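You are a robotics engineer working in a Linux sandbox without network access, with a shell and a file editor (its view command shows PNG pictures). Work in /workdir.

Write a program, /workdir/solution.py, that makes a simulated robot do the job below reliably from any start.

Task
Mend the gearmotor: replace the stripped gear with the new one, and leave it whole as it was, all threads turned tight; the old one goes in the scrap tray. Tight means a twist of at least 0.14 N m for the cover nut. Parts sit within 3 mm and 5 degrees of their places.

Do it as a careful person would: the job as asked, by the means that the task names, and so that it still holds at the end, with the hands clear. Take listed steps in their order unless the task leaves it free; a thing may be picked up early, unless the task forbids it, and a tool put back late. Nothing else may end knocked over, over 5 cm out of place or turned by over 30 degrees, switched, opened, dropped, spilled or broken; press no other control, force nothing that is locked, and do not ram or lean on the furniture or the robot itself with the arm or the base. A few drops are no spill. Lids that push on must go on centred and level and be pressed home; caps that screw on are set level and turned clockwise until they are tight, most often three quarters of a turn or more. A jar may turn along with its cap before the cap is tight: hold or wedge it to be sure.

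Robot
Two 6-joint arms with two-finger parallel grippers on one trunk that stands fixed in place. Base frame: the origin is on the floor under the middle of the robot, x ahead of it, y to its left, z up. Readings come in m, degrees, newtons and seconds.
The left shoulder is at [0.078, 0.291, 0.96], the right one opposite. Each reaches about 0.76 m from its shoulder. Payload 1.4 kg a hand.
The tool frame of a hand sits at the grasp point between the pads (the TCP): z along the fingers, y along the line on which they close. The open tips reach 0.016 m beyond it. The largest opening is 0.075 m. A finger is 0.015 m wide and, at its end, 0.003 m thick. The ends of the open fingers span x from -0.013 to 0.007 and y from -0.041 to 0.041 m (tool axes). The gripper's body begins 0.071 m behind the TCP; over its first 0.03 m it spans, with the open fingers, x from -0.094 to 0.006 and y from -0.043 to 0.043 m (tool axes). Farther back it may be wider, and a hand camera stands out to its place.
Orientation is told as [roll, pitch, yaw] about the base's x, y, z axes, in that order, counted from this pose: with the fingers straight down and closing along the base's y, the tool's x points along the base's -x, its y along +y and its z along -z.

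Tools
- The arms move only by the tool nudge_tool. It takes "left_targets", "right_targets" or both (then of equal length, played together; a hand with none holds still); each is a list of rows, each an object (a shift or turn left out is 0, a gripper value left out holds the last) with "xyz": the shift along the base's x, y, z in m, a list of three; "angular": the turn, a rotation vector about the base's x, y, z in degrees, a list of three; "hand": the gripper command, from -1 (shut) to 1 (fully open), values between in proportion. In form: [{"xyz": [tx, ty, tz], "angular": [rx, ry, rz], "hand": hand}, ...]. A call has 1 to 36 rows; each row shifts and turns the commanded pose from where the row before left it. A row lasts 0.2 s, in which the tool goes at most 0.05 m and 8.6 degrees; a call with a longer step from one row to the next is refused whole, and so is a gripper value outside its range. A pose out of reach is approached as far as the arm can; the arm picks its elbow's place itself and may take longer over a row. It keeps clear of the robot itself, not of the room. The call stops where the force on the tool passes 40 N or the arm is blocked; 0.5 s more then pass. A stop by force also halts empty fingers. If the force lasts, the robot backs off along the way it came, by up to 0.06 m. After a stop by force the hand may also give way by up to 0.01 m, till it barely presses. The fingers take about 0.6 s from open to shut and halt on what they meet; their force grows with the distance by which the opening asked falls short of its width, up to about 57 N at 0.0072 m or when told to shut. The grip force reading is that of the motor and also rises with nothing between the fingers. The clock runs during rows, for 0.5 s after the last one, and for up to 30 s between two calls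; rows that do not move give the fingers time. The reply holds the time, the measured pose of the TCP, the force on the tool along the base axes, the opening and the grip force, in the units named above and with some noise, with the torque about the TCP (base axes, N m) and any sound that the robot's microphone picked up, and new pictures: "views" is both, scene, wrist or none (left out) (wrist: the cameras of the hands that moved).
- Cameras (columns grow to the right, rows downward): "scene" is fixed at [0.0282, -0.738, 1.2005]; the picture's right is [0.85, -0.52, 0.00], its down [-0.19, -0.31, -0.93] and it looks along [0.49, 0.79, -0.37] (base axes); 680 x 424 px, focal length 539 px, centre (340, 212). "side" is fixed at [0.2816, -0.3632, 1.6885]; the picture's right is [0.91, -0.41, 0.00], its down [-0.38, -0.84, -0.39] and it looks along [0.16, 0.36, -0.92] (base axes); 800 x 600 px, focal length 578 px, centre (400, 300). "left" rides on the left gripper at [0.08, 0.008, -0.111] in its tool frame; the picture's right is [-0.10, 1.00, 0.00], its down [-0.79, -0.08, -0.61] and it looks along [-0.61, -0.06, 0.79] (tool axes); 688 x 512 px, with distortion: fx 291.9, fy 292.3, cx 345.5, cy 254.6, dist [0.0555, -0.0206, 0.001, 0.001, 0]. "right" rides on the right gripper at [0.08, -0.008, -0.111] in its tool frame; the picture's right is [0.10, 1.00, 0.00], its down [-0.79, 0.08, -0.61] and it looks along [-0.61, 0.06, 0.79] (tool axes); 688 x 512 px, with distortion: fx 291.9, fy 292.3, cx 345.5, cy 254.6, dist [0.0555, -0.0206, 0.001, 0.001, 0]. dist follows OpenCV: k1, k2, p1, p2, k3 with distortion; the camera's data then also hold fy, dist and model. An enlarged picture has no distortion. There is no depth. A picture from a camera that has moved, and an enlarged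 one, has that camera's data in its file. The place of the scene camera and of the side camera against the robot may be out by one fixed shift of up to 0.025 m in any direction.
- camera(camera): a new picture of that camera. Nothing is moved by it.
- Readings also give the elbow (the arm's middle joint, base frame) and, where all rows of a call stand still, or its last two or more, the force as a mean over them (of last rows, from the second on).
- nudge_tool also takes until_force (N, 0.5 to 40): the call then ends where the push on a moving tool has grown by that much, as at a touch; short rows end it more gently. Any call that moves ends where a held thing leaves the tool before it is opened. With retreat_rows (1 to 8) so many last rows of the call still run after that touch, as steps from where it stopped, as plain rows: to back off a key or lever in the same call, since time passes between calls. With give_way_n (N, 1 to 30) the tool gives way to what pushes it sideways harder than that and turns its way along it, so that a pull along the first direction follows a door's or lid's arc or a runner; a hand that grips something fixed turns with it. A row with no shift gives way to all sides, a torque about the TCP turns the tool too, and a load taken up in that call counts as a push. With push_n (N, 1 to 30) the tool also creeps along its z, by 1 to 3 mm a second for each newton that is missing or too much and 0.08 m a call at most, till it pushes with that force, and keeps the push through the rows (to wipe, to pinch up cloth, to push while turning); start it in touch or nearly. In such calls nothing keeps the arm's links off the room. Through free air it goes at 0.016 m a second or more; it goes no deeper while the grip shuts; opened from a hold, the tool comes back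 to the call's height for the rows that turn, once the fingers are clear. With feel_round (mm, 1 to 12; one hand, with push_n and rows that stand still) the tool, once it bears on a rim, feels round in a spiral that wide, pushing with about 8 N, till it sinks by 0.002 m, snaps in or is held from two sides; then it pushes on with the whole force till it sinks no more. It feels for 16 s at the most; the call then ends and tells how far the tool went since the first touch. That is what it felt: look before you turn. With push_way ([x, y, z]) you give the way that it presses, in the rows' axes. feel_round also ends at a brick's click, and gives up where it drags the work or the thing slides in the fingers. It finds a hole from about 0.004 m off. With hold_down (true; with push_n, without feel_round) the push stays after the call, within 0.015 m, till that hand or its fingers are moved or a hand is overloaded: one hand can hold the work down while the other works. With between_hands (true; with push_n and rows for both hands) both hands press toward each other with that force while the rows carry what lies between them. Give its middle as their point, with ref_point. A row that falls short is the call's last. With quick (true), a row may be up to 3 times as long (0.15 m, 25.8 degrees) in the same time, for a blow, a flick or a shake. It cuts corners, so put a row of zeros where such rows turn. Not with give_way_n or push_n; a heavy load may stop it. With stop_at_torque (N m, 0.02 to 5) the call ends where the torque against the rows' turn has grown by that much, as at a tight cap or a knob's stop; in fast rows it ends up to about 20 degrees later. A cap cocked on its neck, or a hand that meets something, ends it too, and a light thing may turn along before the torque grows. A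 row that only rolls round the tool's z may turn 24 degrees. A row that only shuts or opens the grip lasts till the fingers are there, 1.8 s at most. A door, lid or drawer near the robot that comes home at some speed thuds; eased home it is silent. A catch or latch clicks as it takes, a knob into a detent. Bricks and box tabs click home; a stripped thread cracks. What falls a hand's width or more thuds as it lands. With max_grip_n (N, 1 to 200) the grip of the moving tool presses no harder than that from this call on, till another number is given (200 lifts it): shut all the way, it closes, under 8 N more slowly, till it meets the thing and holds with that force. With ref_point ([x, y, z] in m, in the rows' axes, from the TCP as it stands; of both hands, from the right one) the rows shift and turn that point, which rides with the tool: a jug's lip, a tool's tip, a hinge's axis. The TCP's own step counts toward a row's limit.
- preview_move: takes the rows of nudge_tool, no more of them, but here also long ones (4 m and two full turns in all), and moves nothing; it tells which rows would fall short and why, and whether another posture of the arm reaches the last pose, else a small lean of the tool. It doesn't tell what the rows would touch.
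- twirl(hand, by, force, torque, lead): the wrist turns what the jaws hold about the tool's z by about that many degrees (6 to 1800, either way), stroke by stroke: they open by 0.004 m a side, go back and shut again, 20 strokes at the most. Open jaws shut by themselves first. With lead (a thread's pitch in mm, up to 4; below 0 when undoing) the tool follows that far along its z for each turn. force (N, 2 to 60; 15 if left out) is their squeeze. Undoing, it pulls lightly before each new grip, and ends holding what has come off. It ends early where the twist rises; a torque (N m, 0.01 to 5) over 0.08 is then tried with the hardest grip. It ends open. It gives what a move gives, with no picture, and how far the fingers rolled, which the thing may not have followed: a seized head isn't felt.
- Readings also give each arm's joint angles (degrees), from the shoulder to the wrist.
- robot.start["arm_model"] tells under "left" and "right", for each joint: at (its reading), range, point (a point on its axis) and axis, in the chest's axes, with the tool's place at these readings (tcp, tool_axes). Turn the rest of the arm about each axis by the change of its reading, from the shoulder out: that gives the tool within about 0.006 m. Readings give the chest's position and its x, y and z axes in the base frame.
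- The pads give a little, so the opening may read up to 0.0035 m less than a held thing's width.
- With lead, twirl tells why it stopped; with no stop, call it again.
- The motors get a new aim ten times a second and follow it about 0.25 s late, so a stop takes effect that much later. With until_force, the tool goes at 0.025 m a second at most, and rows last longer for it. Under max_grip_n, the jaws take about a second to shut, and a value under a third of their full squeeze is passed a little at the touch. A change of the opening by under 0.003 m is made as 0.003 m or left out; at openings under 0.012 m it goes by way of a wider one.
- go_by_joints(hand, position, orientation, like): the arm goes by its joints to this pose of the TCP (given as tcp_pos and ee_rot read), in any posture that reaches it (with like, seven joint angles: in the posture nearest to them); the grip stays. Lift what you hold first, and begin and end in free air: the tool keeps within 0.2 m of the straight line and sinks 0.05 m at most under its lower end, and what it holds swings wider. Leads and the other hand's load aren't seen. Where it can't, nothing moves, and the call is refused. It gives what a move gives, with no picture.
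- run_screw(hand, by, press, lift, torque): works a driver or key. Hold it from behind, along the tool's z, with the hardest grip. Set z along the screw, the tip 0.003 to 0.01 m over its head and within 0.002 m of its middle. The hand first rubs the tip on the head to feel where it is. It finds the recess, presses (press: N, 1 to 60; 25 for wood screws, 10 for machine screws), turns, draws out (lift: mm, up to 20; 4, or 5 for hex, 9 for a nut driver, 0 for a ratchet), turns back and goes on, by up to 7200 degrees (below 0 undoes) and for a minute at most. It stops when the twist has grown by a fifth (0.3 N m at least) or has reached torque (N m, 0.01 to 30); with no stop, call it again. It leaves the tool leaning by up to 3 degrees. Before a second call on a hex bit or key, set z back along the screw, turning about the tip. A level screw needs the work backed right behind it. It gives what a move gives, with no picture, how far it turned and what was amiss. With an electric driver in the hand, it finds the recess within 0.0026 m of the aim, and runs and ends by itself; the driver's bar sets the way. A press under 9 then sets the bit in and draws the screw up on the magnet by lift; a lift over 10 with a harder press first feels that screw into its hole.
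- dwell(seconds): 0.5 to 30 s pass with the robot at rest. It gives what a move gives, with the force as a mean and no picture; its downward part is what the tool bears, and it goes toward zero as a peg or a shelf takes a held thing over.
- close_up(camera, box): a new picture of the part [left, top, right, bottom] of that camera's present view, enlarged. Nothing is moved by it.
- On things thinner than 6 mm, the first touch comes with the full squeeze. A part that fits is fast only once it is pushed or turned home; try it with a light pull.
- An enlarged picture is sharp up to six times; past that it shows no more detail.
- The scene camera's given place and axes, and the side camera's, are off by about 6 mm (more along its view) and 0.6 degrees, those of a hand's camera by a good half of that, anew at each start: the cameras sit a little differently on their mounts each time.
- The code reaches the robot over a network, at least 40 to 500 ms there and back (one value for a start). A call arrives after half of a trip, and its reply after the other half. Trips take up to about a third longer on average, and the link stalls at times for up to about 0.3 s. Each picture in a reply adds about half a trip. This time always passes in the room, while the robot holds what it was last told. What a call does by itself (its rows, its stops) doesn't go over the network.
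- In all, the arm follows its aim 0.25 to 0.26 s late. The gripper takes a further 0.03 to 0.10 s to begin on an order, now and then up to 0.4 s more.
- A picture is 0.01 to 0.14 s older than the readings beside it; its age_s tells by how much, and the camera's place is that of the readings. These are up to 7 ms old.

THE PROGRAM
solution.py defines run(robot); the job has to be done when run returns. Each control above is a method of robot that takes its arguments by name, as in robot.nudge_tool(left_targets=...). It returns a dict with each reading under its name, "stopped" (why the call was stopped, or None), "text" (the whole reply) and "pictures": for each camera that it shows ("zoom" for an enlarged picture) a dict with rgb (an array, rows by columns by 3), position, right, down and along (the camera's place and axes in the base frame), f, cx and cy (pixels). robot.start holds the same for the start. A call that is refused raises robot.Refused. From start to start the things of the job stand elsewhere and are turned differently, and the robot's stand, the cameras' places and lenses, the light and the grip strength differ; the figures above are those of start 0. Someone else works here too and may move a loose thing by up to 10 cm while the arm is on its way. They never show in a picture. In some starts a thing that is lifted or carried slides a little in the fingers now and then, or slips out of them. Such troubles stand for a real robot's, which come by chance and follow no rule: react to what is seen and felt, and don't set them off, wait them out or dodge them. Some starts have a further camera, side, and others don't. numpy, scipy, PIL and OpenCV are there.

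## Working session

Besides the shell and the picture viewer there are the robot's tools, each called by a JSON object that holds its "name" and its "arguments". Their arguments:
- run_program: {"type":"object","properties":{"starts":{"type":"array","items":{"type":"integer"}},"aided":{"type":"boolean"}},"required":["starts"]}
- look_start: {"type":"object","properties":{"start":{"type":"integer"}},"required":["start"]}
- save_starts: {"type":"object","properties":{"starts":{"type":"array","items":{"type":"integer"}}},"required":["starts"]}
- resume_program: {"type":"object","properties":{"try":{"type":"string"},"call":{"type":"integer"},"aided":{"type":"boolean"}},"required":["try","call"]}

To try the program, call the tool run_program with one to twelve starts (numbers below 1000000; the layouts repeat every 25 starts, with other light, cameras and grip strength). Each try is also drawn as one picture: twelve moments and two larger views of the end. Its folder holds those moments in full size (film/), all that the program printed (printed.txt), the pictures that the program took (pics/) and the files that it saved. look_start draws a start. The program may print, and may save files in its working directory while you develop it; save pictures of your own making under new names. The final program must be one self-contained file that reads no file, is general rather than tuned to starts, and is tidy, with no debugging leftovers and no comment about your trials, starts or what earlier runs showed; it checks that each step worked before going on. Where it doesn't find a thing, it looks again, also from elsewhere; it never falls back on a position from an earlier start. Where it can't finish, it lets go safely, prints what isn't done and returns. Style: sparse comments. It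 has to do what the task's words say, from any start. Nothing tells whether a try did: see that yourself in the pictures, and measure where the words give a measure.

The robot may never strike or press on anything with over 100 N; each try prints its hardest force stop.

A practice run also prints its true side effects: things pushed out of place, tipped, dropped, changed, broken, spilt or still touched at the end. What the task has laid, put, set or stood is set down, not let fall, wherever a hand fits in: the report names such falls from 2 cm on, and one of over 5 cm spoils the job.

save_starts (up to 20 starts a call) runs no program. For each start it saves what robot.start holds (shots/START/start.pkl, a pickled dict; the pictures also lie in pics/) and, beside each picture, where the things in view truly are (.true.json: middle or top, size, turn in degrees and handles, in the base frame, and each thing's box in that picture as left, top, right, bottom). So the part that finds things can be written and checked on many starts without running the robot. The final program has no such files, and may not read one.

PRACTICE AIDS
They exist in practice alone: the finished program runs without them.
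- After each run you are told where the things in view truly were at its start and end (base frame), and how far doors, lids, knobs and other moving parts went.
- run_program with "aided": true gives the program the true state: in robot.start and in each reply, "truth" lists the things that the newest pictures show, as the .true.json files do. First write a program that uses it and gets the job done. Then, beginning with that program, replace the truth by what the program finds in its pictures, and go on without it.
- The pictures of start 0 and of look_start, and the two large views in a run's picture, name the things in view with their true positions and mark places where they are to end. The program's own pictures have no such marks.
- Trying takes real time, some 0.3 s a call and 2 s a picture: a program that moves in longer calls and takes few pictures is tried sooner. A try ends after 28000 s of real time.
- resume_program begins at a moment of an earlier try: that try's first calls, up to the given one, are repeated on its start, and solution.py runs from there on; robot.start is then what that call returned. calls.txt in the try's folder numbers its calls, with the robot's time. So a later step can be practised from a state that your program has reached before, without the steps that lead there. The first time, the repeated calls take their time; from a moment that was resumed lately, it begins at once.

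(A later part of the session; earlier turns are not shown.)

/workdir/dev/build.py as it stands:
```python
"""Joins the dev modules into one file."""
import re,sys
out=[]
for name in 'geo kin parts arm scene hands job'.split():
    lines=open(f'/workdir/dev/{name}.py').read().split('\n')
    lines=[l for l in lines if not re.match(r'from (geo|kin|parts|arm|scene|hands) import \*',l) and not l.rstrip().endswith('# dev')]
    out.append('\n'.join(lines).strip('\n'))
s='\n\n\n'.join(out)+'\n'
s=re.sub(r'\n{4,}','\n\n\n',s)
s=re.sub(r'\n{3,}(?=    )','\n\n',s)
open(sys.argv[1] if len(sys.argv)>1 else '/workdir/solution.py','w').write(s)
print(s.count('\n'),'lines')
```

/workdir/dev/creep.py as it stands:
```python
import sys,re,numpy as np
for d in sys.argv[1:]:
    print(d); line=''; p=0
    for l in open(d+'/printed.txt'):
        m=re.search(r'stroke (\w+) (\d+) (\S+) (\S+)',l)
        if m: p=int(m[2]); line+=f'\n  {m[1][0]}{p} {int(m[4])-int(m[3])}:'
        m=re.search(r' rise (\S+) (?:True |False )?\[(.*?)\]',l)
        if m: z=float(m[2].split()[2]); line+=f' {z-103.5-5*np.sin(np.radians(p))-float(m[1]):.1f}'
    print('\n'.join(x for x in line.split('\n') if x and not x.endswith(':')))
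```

```bash
cd /workdir; python dev/build.py; for d in $(ls -d runs/047*); do echo $d; grep -h "RES\|Error\|Trouble" $d/printed.txt | sed 's/^RES //; s/\.0\( \|$\)/\1/g; s/ 0\./ ./g; s/ -0\./ -./g; s#/1\([789]\)\.#/\1#g'; done; python dev/creep.py runs/047* | tr '\n' '|' | sed 's/runs.047_start/\n/g'
```

```text
1825 lines
runs/047_start275
first nut undo idle -.01 start -90 -.07@-86 -.04@-81 -.03@-76 -.03@-71 -.04@-66 .01@-61 .01@-56 -.01@-51 .02@-46 end -46
second nut undo idle -.02 start -90 -.11@-87 -.11@-82 -.07@-78 -.09@-73 -.02@-68 -.07@-63 .04@-58 .00@-53 -.04@-48 end -48
first nut pitch 30 idle .00 dz -.5 grip 57.1 start -86 .16@-90/85 .15@-95/85 .13@-99/85 .19@-104/85 .25@-109/85 .25@-113/85 .25@-118/85 .32@-121/85 .29@-122/85 .23@-123/85 .18@-123/85 .16@-123/85 .22@-123/82 .28@-124/82 .33@-125/85 .25@-125/85 .23@-126/85 -.03@-126/82
first nut pitch 30 idle .01 dz -.5 grip 57.1 start -126 .13@-126/85 .22@-126/82 .36@-127/85 .44@-128/85 .25@-128/85 .18@-128/85 .08@-129/85 .18@-129/82 .28@-129/82 .34@-130/85 .32@-130/85 .24@-131/85 .17@-131/85 .20@-131/85 .21@-131/82 .32@-132/85 .27@-133/85 .24@-133/85
second nut pitch 30 idle .01 dz -1 grip 57.4 start -86 .10@-90/85 .08@-95/85 .13@-100/85 .18@-104/85 .12@-106/85 .05@-106/85 .14@-106/82 .24@-109/82 .25@-113/82 .27@-116/82 .31@-120/85 .39@-123/85 .27@-123/85 .22@-124/85 .21@-124/85 .05@-124/85 .19@-124/82 .30@-125/85
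second nut pitch 30 idle .02 dz -1.1 grip 57 start -125 .31@-126/85 .22@-126/85 .18@-127/85 .04@-127/85 .17@-127/82 .29@-127/82 .38@-128/85 .30@-129/85 .25@-129/85 .20@-129/85 .09@-130/85 .21@-130/82 .26@-130/85 .32@-131/85 .28@-131/85 .19@-132/85 .10@-132/85 .09@-132/82
first nut undo idle .00 start -133 -.28@-132 -.25@-132 -.13@-131 -.16@-131 -.31@-130 -.39@-129 -.40@-125 -.33@-120 -.30@-114 -.24@-109 -.20@-104 -.16@-99 end -99
    raise Trouble(self.reply['stopped'] or f'the {self.side} arm fell short')
arm.Trouble: stopped in row 4 (right hand): the held thing left the tool; the commanded pose is now the measured one
runs/047_start277
first nut undo idle .01 start -90 -.08@-86 -.10@-81 -.09@-76 -.07@-71 -.05@-66 -.07@-61 -.06@-55 -.08@-51 -.06@-46 end -46
second nut undo idle .01 start -90 -.22@-87 -.15@-82 -.14@-76 -.02@-71 -.05@-66 -.06@-60 -.03@-55 -.05@-50 -.06@-45 end -45
first nut pitch 20 idle -.00 dz 0 grip 50.3 start -81 .19@-84/87 .26@-89/87 .28@-93/87 .25@-94/19 .19@-95/19 .12@-95/87 .08@-95/87 .20@-95/85 .28@-97/87 .30@-100/87 .25@-101/87 .22@-101/87 .10@-101/87 .11@-101/85 .23@-101/82 .31@-102/85 .27@-102/87 .16@-103/87
first nut pitch 20 idle -.00 dz -.4 grip 50.2 start -103 .14@-103/19 .08@-103/87 .10@-103/85 .28@-103/85 .33@-104/87 .31@-104/87 .25@-105/87 .12@-105/87 .16@-105/85 .27@-105/82 .30@-106/85 .17@-106/87 .17@-106/87 .13@-107/87 .07@-107/85 .18@-107/82 .28@-107/85 .25@-108/87
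second nut pitch 0 idle .00 dz .2 grip 49.4 start -91 .09@-91/87 .14@-94/85 .14@-97/85 .21@-101/85 .23@-104/85 .24@-108/85 .31@-112/87 .33@-114/87 .21@-115/87 .18@-115/87 .07@-115/87 .04@-115/85 .25@-115/82 .29@-116/85 .31@-117/87 .21@-117/87 .13@-117/87 .11@-117/85
second nut pitch 0 idle .00 dz .5 grip 50 start -117 .18@-117/85 .27@-118/87 .30@-118/87 .23@-119/87 .20@-119/87 .12@-119/87 .10@-119/85 .26@-120/82 .39@-120/85 .30@-121/87 .22@-121/87 .14@-121/87 .09@-121/85 .18@-121/82 .29@-122/85 .27@-123/87 .25@-123/87 .11@-123/87
first nut undo idle -.04 start -108 -.07@-107 -.06@-107 -.16@-106 -.14@-102 -.11@-97 -.10@-91 -.05@-86 -.05@-81 .00@-76 -.02@-71 -.01@-66 .00@-60 end -60
second nut undo idle -.00 start -123 -.27@-123 -.18@-122 -.16@-122 -.08@-122 -.16@-121 -.29@-121 -.31@-118 -.25@-113 -.19@-107 -.18@-103 -.11@-97 -.13@-92 end -92
runs/047_start278
first nut undo idle -.01 start -90 -.09@-86 -.06@-80 -.03@-75 -.06@-70 -.02@-65 -.03@-59 -.03@-54 -.01@-49 -.01@-44 end -44
second nut undo idle -.02 start -90 -.08@-86 -.11@-82 -.05@-77 -.05@-72 -.01@-67 -.02@-62 -.02@-57 .00@-52 .00@-47 end -47
Trouble: stopped in row 4 (left hand): the held thing left the tool; the commanded pose is now the measured one.
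Trouble: stopped in row 4 (left hand): the held thing left the tool; the commanded pose is now the measured one.
first nut pitch 30 idle .01 dz 1.5 grip 59.3 start -124 .19@-124/86 .13@-125/86 .21@-125/82 .33@-126/86 .31@-126/86 .32@-127/86 .25@-128/86 .17@-128/86 .19@-128/82 .29@-128/82 .32@-129/86 .34@-130/86 .27@-130/86 .18@-130/86 .11@-131/82 .18@-131/82 .32@-131/82 .28@-132/86
first nut pitch 30 idle .01 dz .1 grip 59.4 start -132 .15@-136/86 .23@-140/86 .24@-145/86 .16@-150/86 .23@-154/19 .25@-154/19 .17@-154/86 .15@-154/86 .29@-154/82 .38@-155/86 .29@-156/86 .22@-156/86 .10@-156/82 .23@-156/82 .33@-156/82 -.16@-156/71 -.05@-156/16.3 .09@-156/16
second nut pitch 30 idle .02 dz .1 grip 60.3 start -90 .07@-94/86 .14@-98/86 .17@-103/86 .20@-107/86 .24@-111/86 .19@-112/86 .14@-112/86 .20@-112/82 .25@-114/82 .32@-118/82 .32@-121/82 .37@-124/82 .36@-125/86 .21@-125/86 .19@-126/86 .14@-126/82 .23@-126/82 .27@-127/82
second nut pitch 30 idle .01 dz .3 grip 59.9 start -127 .31@-127/86 .32@-128/86 .19@-128/86 .15@-129/86 .19@-129/82 .26@-129/82 .38@-130/82 .35@-131/86 .30@-131/86 .20@-132/86 .18@-132/86 .12@-132/82 .24@-132/82 .36@-133/82 .29@-134/86 .23@-134/86 .13@-134/86 .15@-134/82
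first nut undo idle .00 start -156 -.22@-156 -.18@-155 -.14@-155 -.23@-154 -.39@-153 -.42@-152 -.49@-151 -.34@-150 -.28@-149 -.14@-149 -.21@-148 -.30@-147 end -147
second nut undo idle -.03 start -134 -.26@-134 -.34@-133 -.27@-132 -.23@-131 -.12@-130 -.07@-130 -.20@-130 -.29@-128 -.26@-124 -.24@-119 -.18@-114 -.29@-108 end -108
runs/047_start283
first nut undo idle -.01 start -90 -.09@-86 -.05@-80 -.00@-75 -.05@-70 -.03@-64 -.02@-60 -.04@-54 -.00@-49 -.02@-44 end -44
second nut undo idle -.01 start -90 -.09@-86 .00@-80 -.04@-75 -.04@-70 -.04@-65 -.04@-60 .00@-55 .04@-50 -.02@-45 end -45
Trouble: stopped in row 4 (left hand): the held thing left the tool; the commanded pose is now the measured one.
Trouble: stopped in row 3 (left hand): the held thing left the tool; the commanded pose is now the measured one.
Trouble: stopped in row 3 (left hand): the held thing left the tool; the commanded pose is now the measured one.
Trouble: stopped in row 4 (left hand): the held thing left the tool; the commanded pose is now the measured one.
Trouble: stopped in row 4 (left hand): the held thing left the tool; the commanded pose is now the measured one.
Trouble: stopped in row 4 (left hand): the held thing left the tool; the commanded pose is now the measured one.
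Trouble: stopped in row 4 (left hand): the held thing left the tool; the commanded pose is now the measured one.
Trouble: stopped in row 4 (left hand): the held thing left the tool; the commanded pose is now the measured one.
Trouble: stopped in row 3 (left hand): the held thing left the tool; the commanded pose is now the measured one.
Trouble: stopped in row 4 (left hand): the held thing left the tool; the commanded pose is now the measured one.
Trouble: stopped in row 4 (left hand): the held thing left the tool; the commanded pose is now the measured one.
Trouble: stopped in row 4 (left hand): the held thing left the tool; the commanded pose is now the measured one.
runs/047_start286
first nut undo idle -.02 start -90 -.04@-86 -.03@-81 -.03@-76 -.03@-71 -.01@-65 -.02@-60 -.02@-55 -.06@-50 -.01@-45 end -45
second nut undo idle -.01 start -90 -.14@-90 -.10@-89 -.17@-85 -.17@-80 -.06@-75 -.04@-70 -.03@-64 .02@-59 -.01@-54 end -54
Trouble: stopped in row 4 (left hand): the held thing left the tool; the commanded pose is now the measured one.
Trouble: stopped in row 4 (left hand): the held thing left the tool; the commanded pose is now the measured one.
Trouble: stopped in row 4 (left hand): the held thing left the tool; the commanded pose is now the measured one.
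Trouble: the fingers missed the first nut.
Trouble: stopped in row 1 (left hand): the held thing left the tool; the commanded pose is now the measured one.
Trouble: stopped in row 4 (left hand): the held thing left the tool; the commanded pose is now the measured one.
Trouble: stopped in row 3 (left hand): the held thing left the tool; the commanded pose is now the measured one.
Trouble: stopped in row 4 (left hand): the held thing left the tool; the commanded pose is now the measured one.
Trouble: stopped in row 4 (left hand): the held thing left the tool; the commanded pose is now the measured one.
Trouble: stopped in row 4 (left hand): the held thing left the tool; the commanded pose is now the measured one.
Trouble: stopped in row 4 (left hand): the held thing left the tool; the commanded pose is now the measured one.
Trouble: stopped in row 3 (left hand): the held thing left the tool; the commanded pose is now the measured one.
runs/047_start289
first nut undo idle -.01 start -90 -.03@-86 -.02@-80 -.04@-75 -.02@-70 -.01@-65 -.02@-60 -.06@-55 -.01@-50 -.04@-45 end -45
second nut undo idle -.02 start -90 -.10@-90 -.19@-89 -.12@-84 -.11@-80 -.05@-74 -.06@-70 .02@-64 .01@-59 -.01@-55 end -55
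Trouble: stopped in row 3 (left hand): the held thing left the tool; the commanded pose is now the measured one.
Trouble: stopped in row 1 (left hand): the held thing left the tool; the commanded pose is now the measured one.
Trouble: stopped in row 3 (left hand): the held thing left the tool; the commanded pose is now the measured one.
Trouble: stopped in row 3 (left hand): the held thing left the tool; the commanded pose is now the measured one.
Trouble: the fingers missed the first nut.
Trouble: stopped in row 3 (left hand): the held thing left the tool; the commanded pose is now the measured one.
Trouble: stopped in row 4 (left hand): the held thing left the tool; the commanded pose is now the measured one.
Trouble: stopped in row 4 (left hand): the held thing left the tool; the commanded pose is now the measured one.
Trouble: stopped in row 4 (left hand): the held thing left the tool; the commanded pose is now the measured one.
Trouble: stopped in row 4 (left hand): the held thing left the tool; the commanded pose is now the measured one.
Trouble: stopped in row 4 (left hand): the held thing left the tool; the commanded pose is now the measured one.
Trouble: stopped in row 4 (left hand): the held thing left the tool; the commanded pose is now the measured one.
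runs/047_start290
first nut undo idle -.01 start -90 -.05@-86 -.04@-81 -.09@-75 -.05@-70 -.03@-65 -.01@-61 -.02@-55 -.02@-50 -.03@-45 end -45
second nut undo idle -.01 start -90 -.16@-86 -.10@-81 -.12@-76 -.06@-71 -.04@-65 -.02@-60 -.03@-55 -.04@-50 -.04@-46 end -43
Trouble: stopped in row 4 (left hand): the held thing left the tool; the commanded pose is now the measured one.
Trouble: stopped in row 3 (left hand): the held thing left the tool; the commanded pose is now the measured one.
first nut pitch 30 idle .02 dz -1.1 grip 57 start -114 .22@-115/85 .25@-116/87 .12@-116/87 .04@-116/86 .03@-116/84 .20@-116/83 .25@-117/84 .25@-117/86 .16@-118/87 .12@-118/87 .00@-118/84 .03@-118/82 .17@-118/82 .18@-119/82 .19@-119/18 .04@-119/74 .12@-119/73 .12@-120/73
first nut pitch 30 idle .00 dz -.6 grip 57.2 start -120 .28@-120/83 .31@-121/85 .26@-121/87 .19@-122/87 .12@-122/86 .04@-122/84 .21@-122/83 .29@-122/84 .27@-123/86 .20@-123/87 .13@-123/87 .04@-123/85 .12@-124/82 .17@-124/82 .28@-124/82 .21@-125/18 .02@-125/73 .08@-125/73
second nut pitch 40 idle .01 dz -1.3 grip 57 start -91 .03@-95/86 -.03@-95/85 .04@-95/83 .13@-98/82 .18@-102/83 .16@-106/83 .20@-110/83 .21@-113/84 .18@-116/85 .20@-117/86 .16@-117/87 .05@-117/86 .06@-117/83 .16@-117/82 .17@-117/81 .16@-118/81 .05@-118/75 .05@-118/72
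Trouble: stopped in row 4 (left hand): the held thing left the tool; the commanded pose is now the measured one.
second nut pitch 40 idle .02 dz -1.8 grip 56.9 start -114 .12@-114/83 .16@-114/84 .22@-116/85 .21@-116/87 .13@-117/87 .03@-117/86 .06@-117/84 .15@-117/83 .20@-118/84 .21@-118/86 .17@-118/87 .08@-119/86 .02@-119/85 .10@-119/82 .16@-119/83 .19@-119/84 .14@-120/85 -.01@-120/79
second nut pitch 40 idle .02 dz -1.6 grip 57 start -120 .03@-120/85 .05@-120/83 .20@-120/83 .23@-121/85 .19@-121/87 .10@-122/87 .14@-122/85 .06@-122/83 .16@-122/82 .21@-122/83 .18@-123/85 .16@-123/86 .05@-123/18 .14@-123/82 .18@-123/82 .14@-124/82 .12@-124/79 .01@-124/16.9
first nut undo idle -.02 start -125 -.25@-124 -.24@-123 -.17@-122 -.15@-122 -.08@-122 -.07@-121 -.26@-121 -.30@-118 -.26@-113 -.18@-107 -.20@-103 -.13@-97 end -97
second nut undo idle -.01 start -124 -.09@-124 -.06@-123 -.06@-123 -.11@-123 -.26@-122 -.20@-117 -.17@-112 -.16@-107 -.13@-102 -.10@-96 -.14@-92 -.02@-86 end -86
runs/047_start291
first nut undo idle -.01 start -135 -.08@-131 -.04@-126 -.05@-121 .00@-116 .00@-111 .04@-106 .00@-101 -.03@-96 -.02@-91 end -91
second nut undo idle .00 start -135 -.19@-133 -.17@-129 -.11@-124 -.08@-119 -.08@-113 -.02@-108 -.06@-103 -.04@-98 -.02@-93 end -93
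first nut pitch 20 idle -.01 dz -.3 grip 50.5 start -119 .07@-123/83 .17@-127/83 .28@-131/83 .27@-135/83 .29@-139/85 .34@-142/85 .34@-146/85 .32@-147/87 .23@-147/89 .23@-147/87 .11@-147/85 .22@-147/85 .29@-148/85 .32@-148/87 .34@-149/89 .20@-149/89 .13@-149/87 .13@-149/85
first nut pitch 20 idle .00 dz .4 grip 50.1 start -149 .21@-150/83 .30@-150/85 .30@-151/87 .24@-151/89 .17@-151/87 .09@-151/85 .16@-152/83 .32@-152/85 .28@-153/87 .25@-153/89 .19@-154/89 .09@-154/87 .14@-154/85 .26@-154/85 .35@-155/85 .30@-155/87 .24@-156/89 .12@-156/87
second nut pitch 0 idle .00 dz .1 grip 49.6 start -131 .16@-135/87 .13@-139/87 .19@-144/87 .26@-148/87 .30@-153/87 .33@-157/87 .26@-157/89 .20@-158/89 .10@-158/87 .14@-158/85 .25@-158/83 .39@-159/85 .30@-161/87 .28@-162/87 .21@-162/89 .12@-162/87 .17@-162/85 .27@-163/83
second nut pitch 0 idle .00 dz -.8 grip 49.9 start -163 .32@-163/85 .32@-164/87 .27@-164/89 .20@-164/87 .13@-165/85 .17@-165/83 .32@-165/85 .35@-166/87 .24@-166/89 .20@-167/89 .14@-167/87 .11@-167/85 .28@-167/83 .35@-168/85 .31@-168/87 .20@-169/89 .12@-169/87 .11@-169/85
first nut undo idle -.02 start -156 -.17@-153 -.17@-148 -.13@-143 -.16@-138 -.05@-132 -.03@-127 -.06@-122 -.03@-117 .00@-112 -.01@-107 -.01@-102 -.05@-96 end -96
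second nut undo idle -.02 start -169 -.27@-168 -.34@-167 -.23@-167 -.16@-166 -.10@-166 -.12@-166 -.25@-165 -.30@-164 -.26@-159 -.23@-153 -.14@-148 -.14@-143 end -143
runs/047_start292
first nut undo idle -.01 start -135 -.06@-131 -.04@-127 -.01@-121 -.03@-116 -.04@-111 -.02@-106 -.01@-101 .03@-96 -.02@-92 end -92
second nut undo idle -.04 start -135 -.14@-132 -.10@-127 -.09@-121 -.03@-116 .02@-111 .02@-105 .02@-100 .03@-95 .03@-90 end -90
Trouble: stopped in row 4 (right hand): the held thing left the tool; the commanded pose is now the measured one.
Trouble: stopped in row 4 (right hand): the held thing left the tool; the commanded pose is now the measured one.
Trouble: stopped in row 4 (right hand): the held thing left the tool; the commanded pose is now the measured one.
Trouble: stopped in row 4 (right hand): the held thing left the tool; the commanded pose is now the measured one.
Trouble: stopped in row 4 (right hand): the held thing left the tool; the commanded pose is now the measured one.
Trouble: stopped in row 3 (right hand): the held thing left the tool; the commanded pose is now the measured one.
Trouble: stopped in row 3 (right hand): the held thing left the tool; the commanded pose is now the measured one.
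Trouble: stopped in row 4 (right hand): the held thing left the tool; the commanded pose is now the measured one.
Trouble: the fingers missed the first nut.
Trouble: stopped in row 1 (right hand): the held thing left the tool; the commanded pose is now the measured one.
Trouble: stopped in row 4 (right hand): the held thing left the tool; the commanded pose is now the measured one.
Trouble: stopped in row 3 (right hand): the held thing left the tool; the commanded pose is now the measured one.
runs/047_start293
first nut undo idle -.01 start -90 -.00@-85 -.06@-80 -.04@-75 -.01@-70 -.04@-64 -.01@-59 -.01@-54 -.02@-49 -.00@-43 end -43
second nut undo idle -.02 start -90 -.08@-90 -.06@-89 -.03@-89 -.13@-88 -.09@-83 -.07@-78 -.06@-73 -.07@-68 -.03@-63 end -63
Trouble: stopped in row 4 (left hand): the held thing left the tool; the commanded pose is now the measured one.
Trouble: stopped in row 4 (left hand): the held thing left the tool; the commanded pose is now the measured one.
Trouble: stopped in row 4 (left hand): the held thing left the tool; the commanded pose is now the measured one.
Trouble: stopped in row 3 (left hand): the held thing left the tool; the commanded pose is now the measured one.
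first nut pitch 30 idle .01 dz .8 grip 55.6 start -121 -.01@-121/86 .17@-122/86 .23@-122/86 .30@-125/86 .21@-128/86 .22@-129/89 .16@-129/86 .07@-129/86 .13@-129/84 .21@-129/84 .29@-130/86 .19@-130/86 .14@-130/86 .03@-130/86 .10@-130/84 .21@-130/84 .23@-131/86 .26@-131/86
first nut pitch 30 idle .00 dz .5 grip 55.5 start -131 .18@-131/89 .11@-131/89 .01@-131/86 .16@-132/84 .21@-136/86 .28@-136/86 .28@-137/89 .14@-137/89 .13@-137/86 .03@-137/86 .17@-137/84 .30@-138/84 .28@-138/86 .24@-138/86 .09@-139/86 .08@-139/86 .18@-139/84 .26@-139/84
second nut pitch 30 idle .02 dz -.4 grip 55.8 start -87 .09@-90/86 .05@-91/86 .04@-92/84 .12@-94/84 .15@-98/84 .19@-102/84 .22@-106/84 .23@-110/84 .26@-114/84 .24@-115/86 .15@-115/86 .10@-116/86 .02@-116/86 .04@-116/84 .18@-116/84 .26@-117/86 .21@-117/86 .14@-117/86
second nut pitch 30 idle .04 dz -.2 grip 55.9 start -117 -.01@-118/86 .04@-118/84 .16@-118/84 .24@-118/84 .20@-119/86 .12@-119/86 .10@-120/86 -.05@-120/84 .07@-120/84 .21@-120/84 .26@-121/86 .21@-121/86 .15@-121/86 -.02@-121/86 -.01@-121/84 .15@-122/84 .18@-122/86 .15@-123/86
first nut undo idle .00 start -139 -.02@-139 -.25@-138 -.30@-137 -.23@-136 -.23@-136 -.09@-135 -.10@-135 -.11@-135 -.25@-134 -.32@-133 -.28@-132 -.15@-132 end -132
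second nut undo idle -.02 start -123 -.08@-123 -.03@-122 -.11@-122 -.20@-122 -.23@-118 -.21@-114 -.19@-108 -.18@-103 -.09@-98 -.05@-93 -.03@-87 -.09@-82 end -82
runs/047_start294
first nut undo idle -.01 start -90 -.06@-86 -.04@-80 .00@-75 -.05@-70 -.04@-65 -.01@-60 -.04@-54 .03@-49 -.04@-44 end -45
second nut undo idle -.02 start -90 -.14@-87 -.08@-82 -.09@-77 -.06@-72 -.02@-68 -.01@-62 .01@-57 -.03@-53 .03@-48 end -48
first nut pitch 10 idle .01 dz -.8 grip 58.3 start -74 .11@-78/87 .21@-83/87 .20@-87/87 .29@-92/87 .28@-96/87 .26@-96/88 .14@-96/87 .09@-96/85 .19@-97/82 .30@-98/82 .38@-101/84 .35@-103/85 .23@-104/87 .22@-104/87 .19@-105/86 .11@-105/84 .24@-105/82 .39@-106/84
first nut pitch 10 idle .00 dz -1.6 grip 58 start -106 .30@-106/87 .28@-107/88 .17@-107/87 .10@-107/85 .19@-107/84 .27@-108/84 .30@-109/85 .30@-109/87 .20@-110/87 .17@-110/86 .09@-110/84 .26@-110/82 .35@-111/84 .33@-112/86 .27@-112/87 .18@-113/87 .14@-113/85 .22@-113/82
Trouble: stopped in row 4 (left hand): the held thing left the tool; the commanded pose is now the measured one.
Trouble: stopped in row 2 (left hand): the held thing left the tool; the commanded pose is now the measured one.
Trouble: stopped in row 4 (left hand): the held thing left the tool; the commanded pose is now the measured one.
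second nut pitch 30 idle .00 dz .7 grip 58 start -121 .11@-121/87 .09@-121/85 .03@-121/82 .26@-121/82 .32@-122/84 .30@-122/86 .19@-123/87 .13@-123/86 .05@-123/84 .18@-123/82 .30@-124/84 .32@-124/85 .22@-125/87 .17@-125/87 .08@-125/85 .13@-125/82 .25@-126/82 .24@-126/82
Trouble: stopped in row 4 (left hand): the held thing left the tool; the commanded pose is now the measured one.
Trouble: stopped in row 4 (left hand): the held thing left the tool; the commanded pose is now the measured one.
Trouble: stopped in row 3 (left hand): the held thing left the tool; the commanded pose is now the measured one.
Trouble: stopped in row 4 (left hand): the held thing left the tool; the commanded pose is now the measured one.
Trouble: stopped in row 4 (left hand): the held thing left the tool; the commanded pose is now the measured one.
Trouble: stopped in row 2 (left hand): the held thing left the tool; the commanded pose is now the measured one.
Trouble: stopped in row 3 (left hand): the held thing left the tool; the commanded pose is now the measured one.
second nut pitch 30 idle .02 dz .5 grip 57.6 start -143 -.04@-143/84 .16@-143/82 .26@-143/84 .32@-144/85 .27@-144/87 .17@-144/87 .10@-144/85 .08@-144/82 .25@-145/82 .34@-145/85 .25@-146/87 .17@-146/87 .09@-146/85 .05@-146/82 .22@-146/82 .46@-146/84 .24@-147/86 .20@-147/87
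Trouble: stopped in row 4 (left hand): the held thing left the tool; the commanded pose is now the measured one.
Trouble: stopped in row 3 (left hand): the held thing left the tool; the commanded pose is now the measured one.
runs/047_start298
first nut undo idle -.02 start -90 -.05@-86 -.04@-81 -.02@-77 -.01@-72 .02@-66 -.00@-62 .03@-56 .05@-52 -.03@-47 end -46
second nut undo idle .00 start -90 -.13@-87 -.12@-82 -.09@-76 -.04@-72 -.03@-66 -.06@-61 -.07@-56 -.02@-52 -.04@-47 end -47
Trouble: stopped in row 3 (left hand): the held thing left the tool; the commanded pose is now the measured one.
Trouble: stopped in row 3 (left hand): the held thing left the tool; the commanded pose is now the measured one.
Trouble: stopped in row 4 (left hand): the held thing left the tool; the commanded pose is now the measured one.
first nut pitch 40 idle .00 dz -1.6 grip 59 start -113 .17@-113/87 .15@-114/85 .11@-114/84 .22@-114/84 .28@-114/84 .30@-115/85 .22@-115/87 .18@-116/85 .05@-116/84 .21@-116/82 .23@-116/84 .30@-117/85 .26@-117/87 .19@-118/87 .08@-118/85 .08@-118/84 .23@-118/82 .23@-119/18
first nut pitch 40 idle .00 dz -1.8 grip 58.8 start -119 .26@-119/85 .24@-119/87 .20@-120/85 .09@-120/84 .20@-120/84 .31@-120/84 .31@-121/85 .21@-121/87 .13@-122/87 .26@-122/85 .15@-122/84 .25@-122/84 .28@-123/85 .29@-123/87 .19@-123/87 .11@-123/85 .10@-124/84 .21@-124/84
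Trouble: stopped in row 4 (right hand): the held thing left the tool; the commanded pose is now the measured one.
Trouble: stopped in row 4 (right hand): the held thing left the tool; the commanded pose is now the measured one.
Trouble: stopped in row 4 (right hand): the held thing left the tool; the commanded pose is now the measured one.
Trouble: stopped in row 3 (right hand): the held thing left the tool; the commanded pose is now the measured one.
Trouble: stopped in row 4 (right hand): the held thing left the tool; the commanded pose is now the measured one.
Trouble: stopped in row 4 (right hand): the held thing left the tool; the commanded pose is now the measured one.
Trouble: stopped in row 4 (right hand): the held thing left the tool; the commanded pose is now the measured one.
Trouble: stopped in row 4 (right hand): the held thing left the tool; the commanded pose is now the measured one.
Trouble: stopped in row 3 (right hand): the held thing left the tool; the commanded pose is now the measured one.
second nut pitch 30 idle .01 dz .9 grip 59.6 start -155 .26@-156/89 .17@-156/87 .07@-156/85 .13@-156/84 .34@-156/84 .34@-157/85 .32@-157/87 .31@-158/87 .16@-158/85 .11@-158/84 .25@-158/84 .34@-158/84 .41@-159/85 .26@-159/87 .16@-159/85 .04@-159/82 .20@-159/82 .28@-160/82
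Trouble: stopped in row 2 (right hand): the held thing left the tool; the commanded pose is now the measured one.
Trouble: stopped in row 2 (right hand): the held thing left the tool; the commanded pose is now the measured one.
Trouble: stopped in row 2 (right hand): the held thing left the tool; the commanded pose is now the measured one.

275|  l0 230: -0.4 -1.1 0.5 0.2 0.7|  r30 145: 0.0 3.2 1.7 1.0 0.6|  l30 195: 0.7 2.1 2.7 -0.5 -0.6 0.4 1.0|  r30 145: -1.9 1.4 -2.6 0.4 -2.2 -1.1|
277|  l0 235: -0.1 -0.3 -0.7 -0.4 -0.9|  l0 230: -1.5 0.5 -0.2 -0.1 0.2|  l20 210: 0.3 0.7 0.8 1.1 -0.2 -1.3|  l0 230: 1.8 -1.8 -0.4 -0.5 -0.3 -1.6|
278|  l10 220: 1.5 1.3 0.8 -0.1 0.1|  l30 135: 0.2 0.4 0.2 -0.9 0.3|  l30 190: -0.6 2.0 1.4 1.0 0.9 2.3 -0.6|  l30 190: -1.2|  l30 190: -0.9|  l30 135: -1.6 2.4 0.5 1.0 1.0 -0.3|
283|  l0 235: 0.4 0.3 0.0 0.4 0.7|  l10 225: -0.6 0.0 -0.6 0.2 -0.1|  l30 200: -0.2 2.7 0.3 0.5 0.6 -0.1 -0.7|  l30 200: -0.2|  l30 200: -0.2|  l30 200: 0.1|  l30 200: -0.4|  l30 200: -0.6|  l30 200: -0.7|  l30 200: 0.9|  l30 200: -0.4|  l30 200: -0.2|  l30 200: -0.2|  l30 200: -0.7|
286|  l0 230: -0.3 -1.3 0.6 -0.9 0.9|  l20 165: 1.0 2.2 -1.3 -1.1 -1.2|  l40 180: -0.2 2.3 0.3 0.4 1.2 0.6 1.9|  l40 180: -2.0|  l40 180: -1.8|
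289|  l10 220: -2.5 1.4 0.5 0.4 0.8|  l30 145: -0.5 1.3 1.0 2.7 -0.3|  l40 170: -1.2 1.8 0.2 0.3 0.8 0.8 -0.4|  l40 170: -0.9|  l40 170: -0.7|  l40 170: -0.1|  l40 170: -1.1|  l40 170: -1.4|  l40 170: -1.3|  l40 170: 0.3|  l40 170: 4.0|  l40 170: -0.6|  l40 170: 0.2|
290|  l10 220: 0.5 0.8 0.1 0.3 -2.0|  l40 130: 1.8 0.7 1.5 0.3 0.6|  l30 190: -1.7 0.9 1.0 0.5 0.6 -1.1|  l30 190: 0.3|  l30 190: -1.1|  l40 130: 0.3 -0.1 -0.8 -1.0 0.5 -0.7|  l40 130: -2.6|
291|  r20 155: 0.1 -0.1 2.3 -1.6 0.7|  r0 230: -1.3 -0.8 -0.3 -1.4 -2.4|  r20 155: -0.2 -1.3 -1.0 -0.3 -0.1 -0.3|  r0 230: 1.4 1.1 0.3 0.9 0.6 0.3|
292|  r10 190: -0.7 0.6 -0.6 0.6 1.0|  r0 235: -0.9 -0.1 -0.0 -0.1 0.9|  r40 165: -0.8 1.7 2.0 0.6 -0.7 0.1|  r40 165: -0.5|  r40 165: 1.4|  r40 165: -0.7|  r40 165: -0.8|  r40 165: 0.1|  r40 165: 0.7|  r40 165: -0.5|  r40 165: -0.8|  r40 165: -1.1|  r40 165: -0.5|
293|  l0 230: -0.3 -0.6 0.3 0.6 -0.9|  l30 150: 0.0 0.6 0.7 0.6 -0.5|  l30 200: 0.6 0.8 0.6 0.3 -0.7 -0.5 -0.7|  l30 150: -0.3 0.7 -0.1 0.6 1.0 -0.2|
294|  l10 220: -0.4 0.9 0.5 -0.6 -0.6|  l30 130: 0.7 0.0 -0.3 -0.4 -0.2|  l10 220: -1.5 0.1 0.9 0.3 0.3 -0.7|  l30 130: 1.3 1.9 0.7 0.7 0.0 -0.0|  l30 130: -0.1|  l30 130: -0.8|  l30 130: -0.1|  l30 130: -0.1|  l30 130: -0.9|  l30 130: -1.7|  l30 130: -0.7|  l30 130: -0.1|  l30 130: -0.5|  l30 130: 0.7|  l30 130: 1.1|
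298|  l10 210: 0.5 0.7 -0.7 -0.2 0.4|  r20 140: -0.3 -1.0 -1.5 -0.0 0.7|  l40 165: -0.8 1.3 0.3 0.4 -0.6 -1.5 0.3|  l40 165: -1.0|  l40 165: -1.1|  l40 165: -1.3|  r30 150: -0.0 1.0 -1.4 1.1 2.3|  r30 150: 2.1|  r30 150: -0.1|  r30 150: -2.9|  r30 150: -0.6|  r30 150: -1.2|  r30 150: 1.3|  r30 150: -2.6|  r30 150: 0.9|  r30 150: -1.5|  r30 150: 0.1|  r30 150: 0.1|
```

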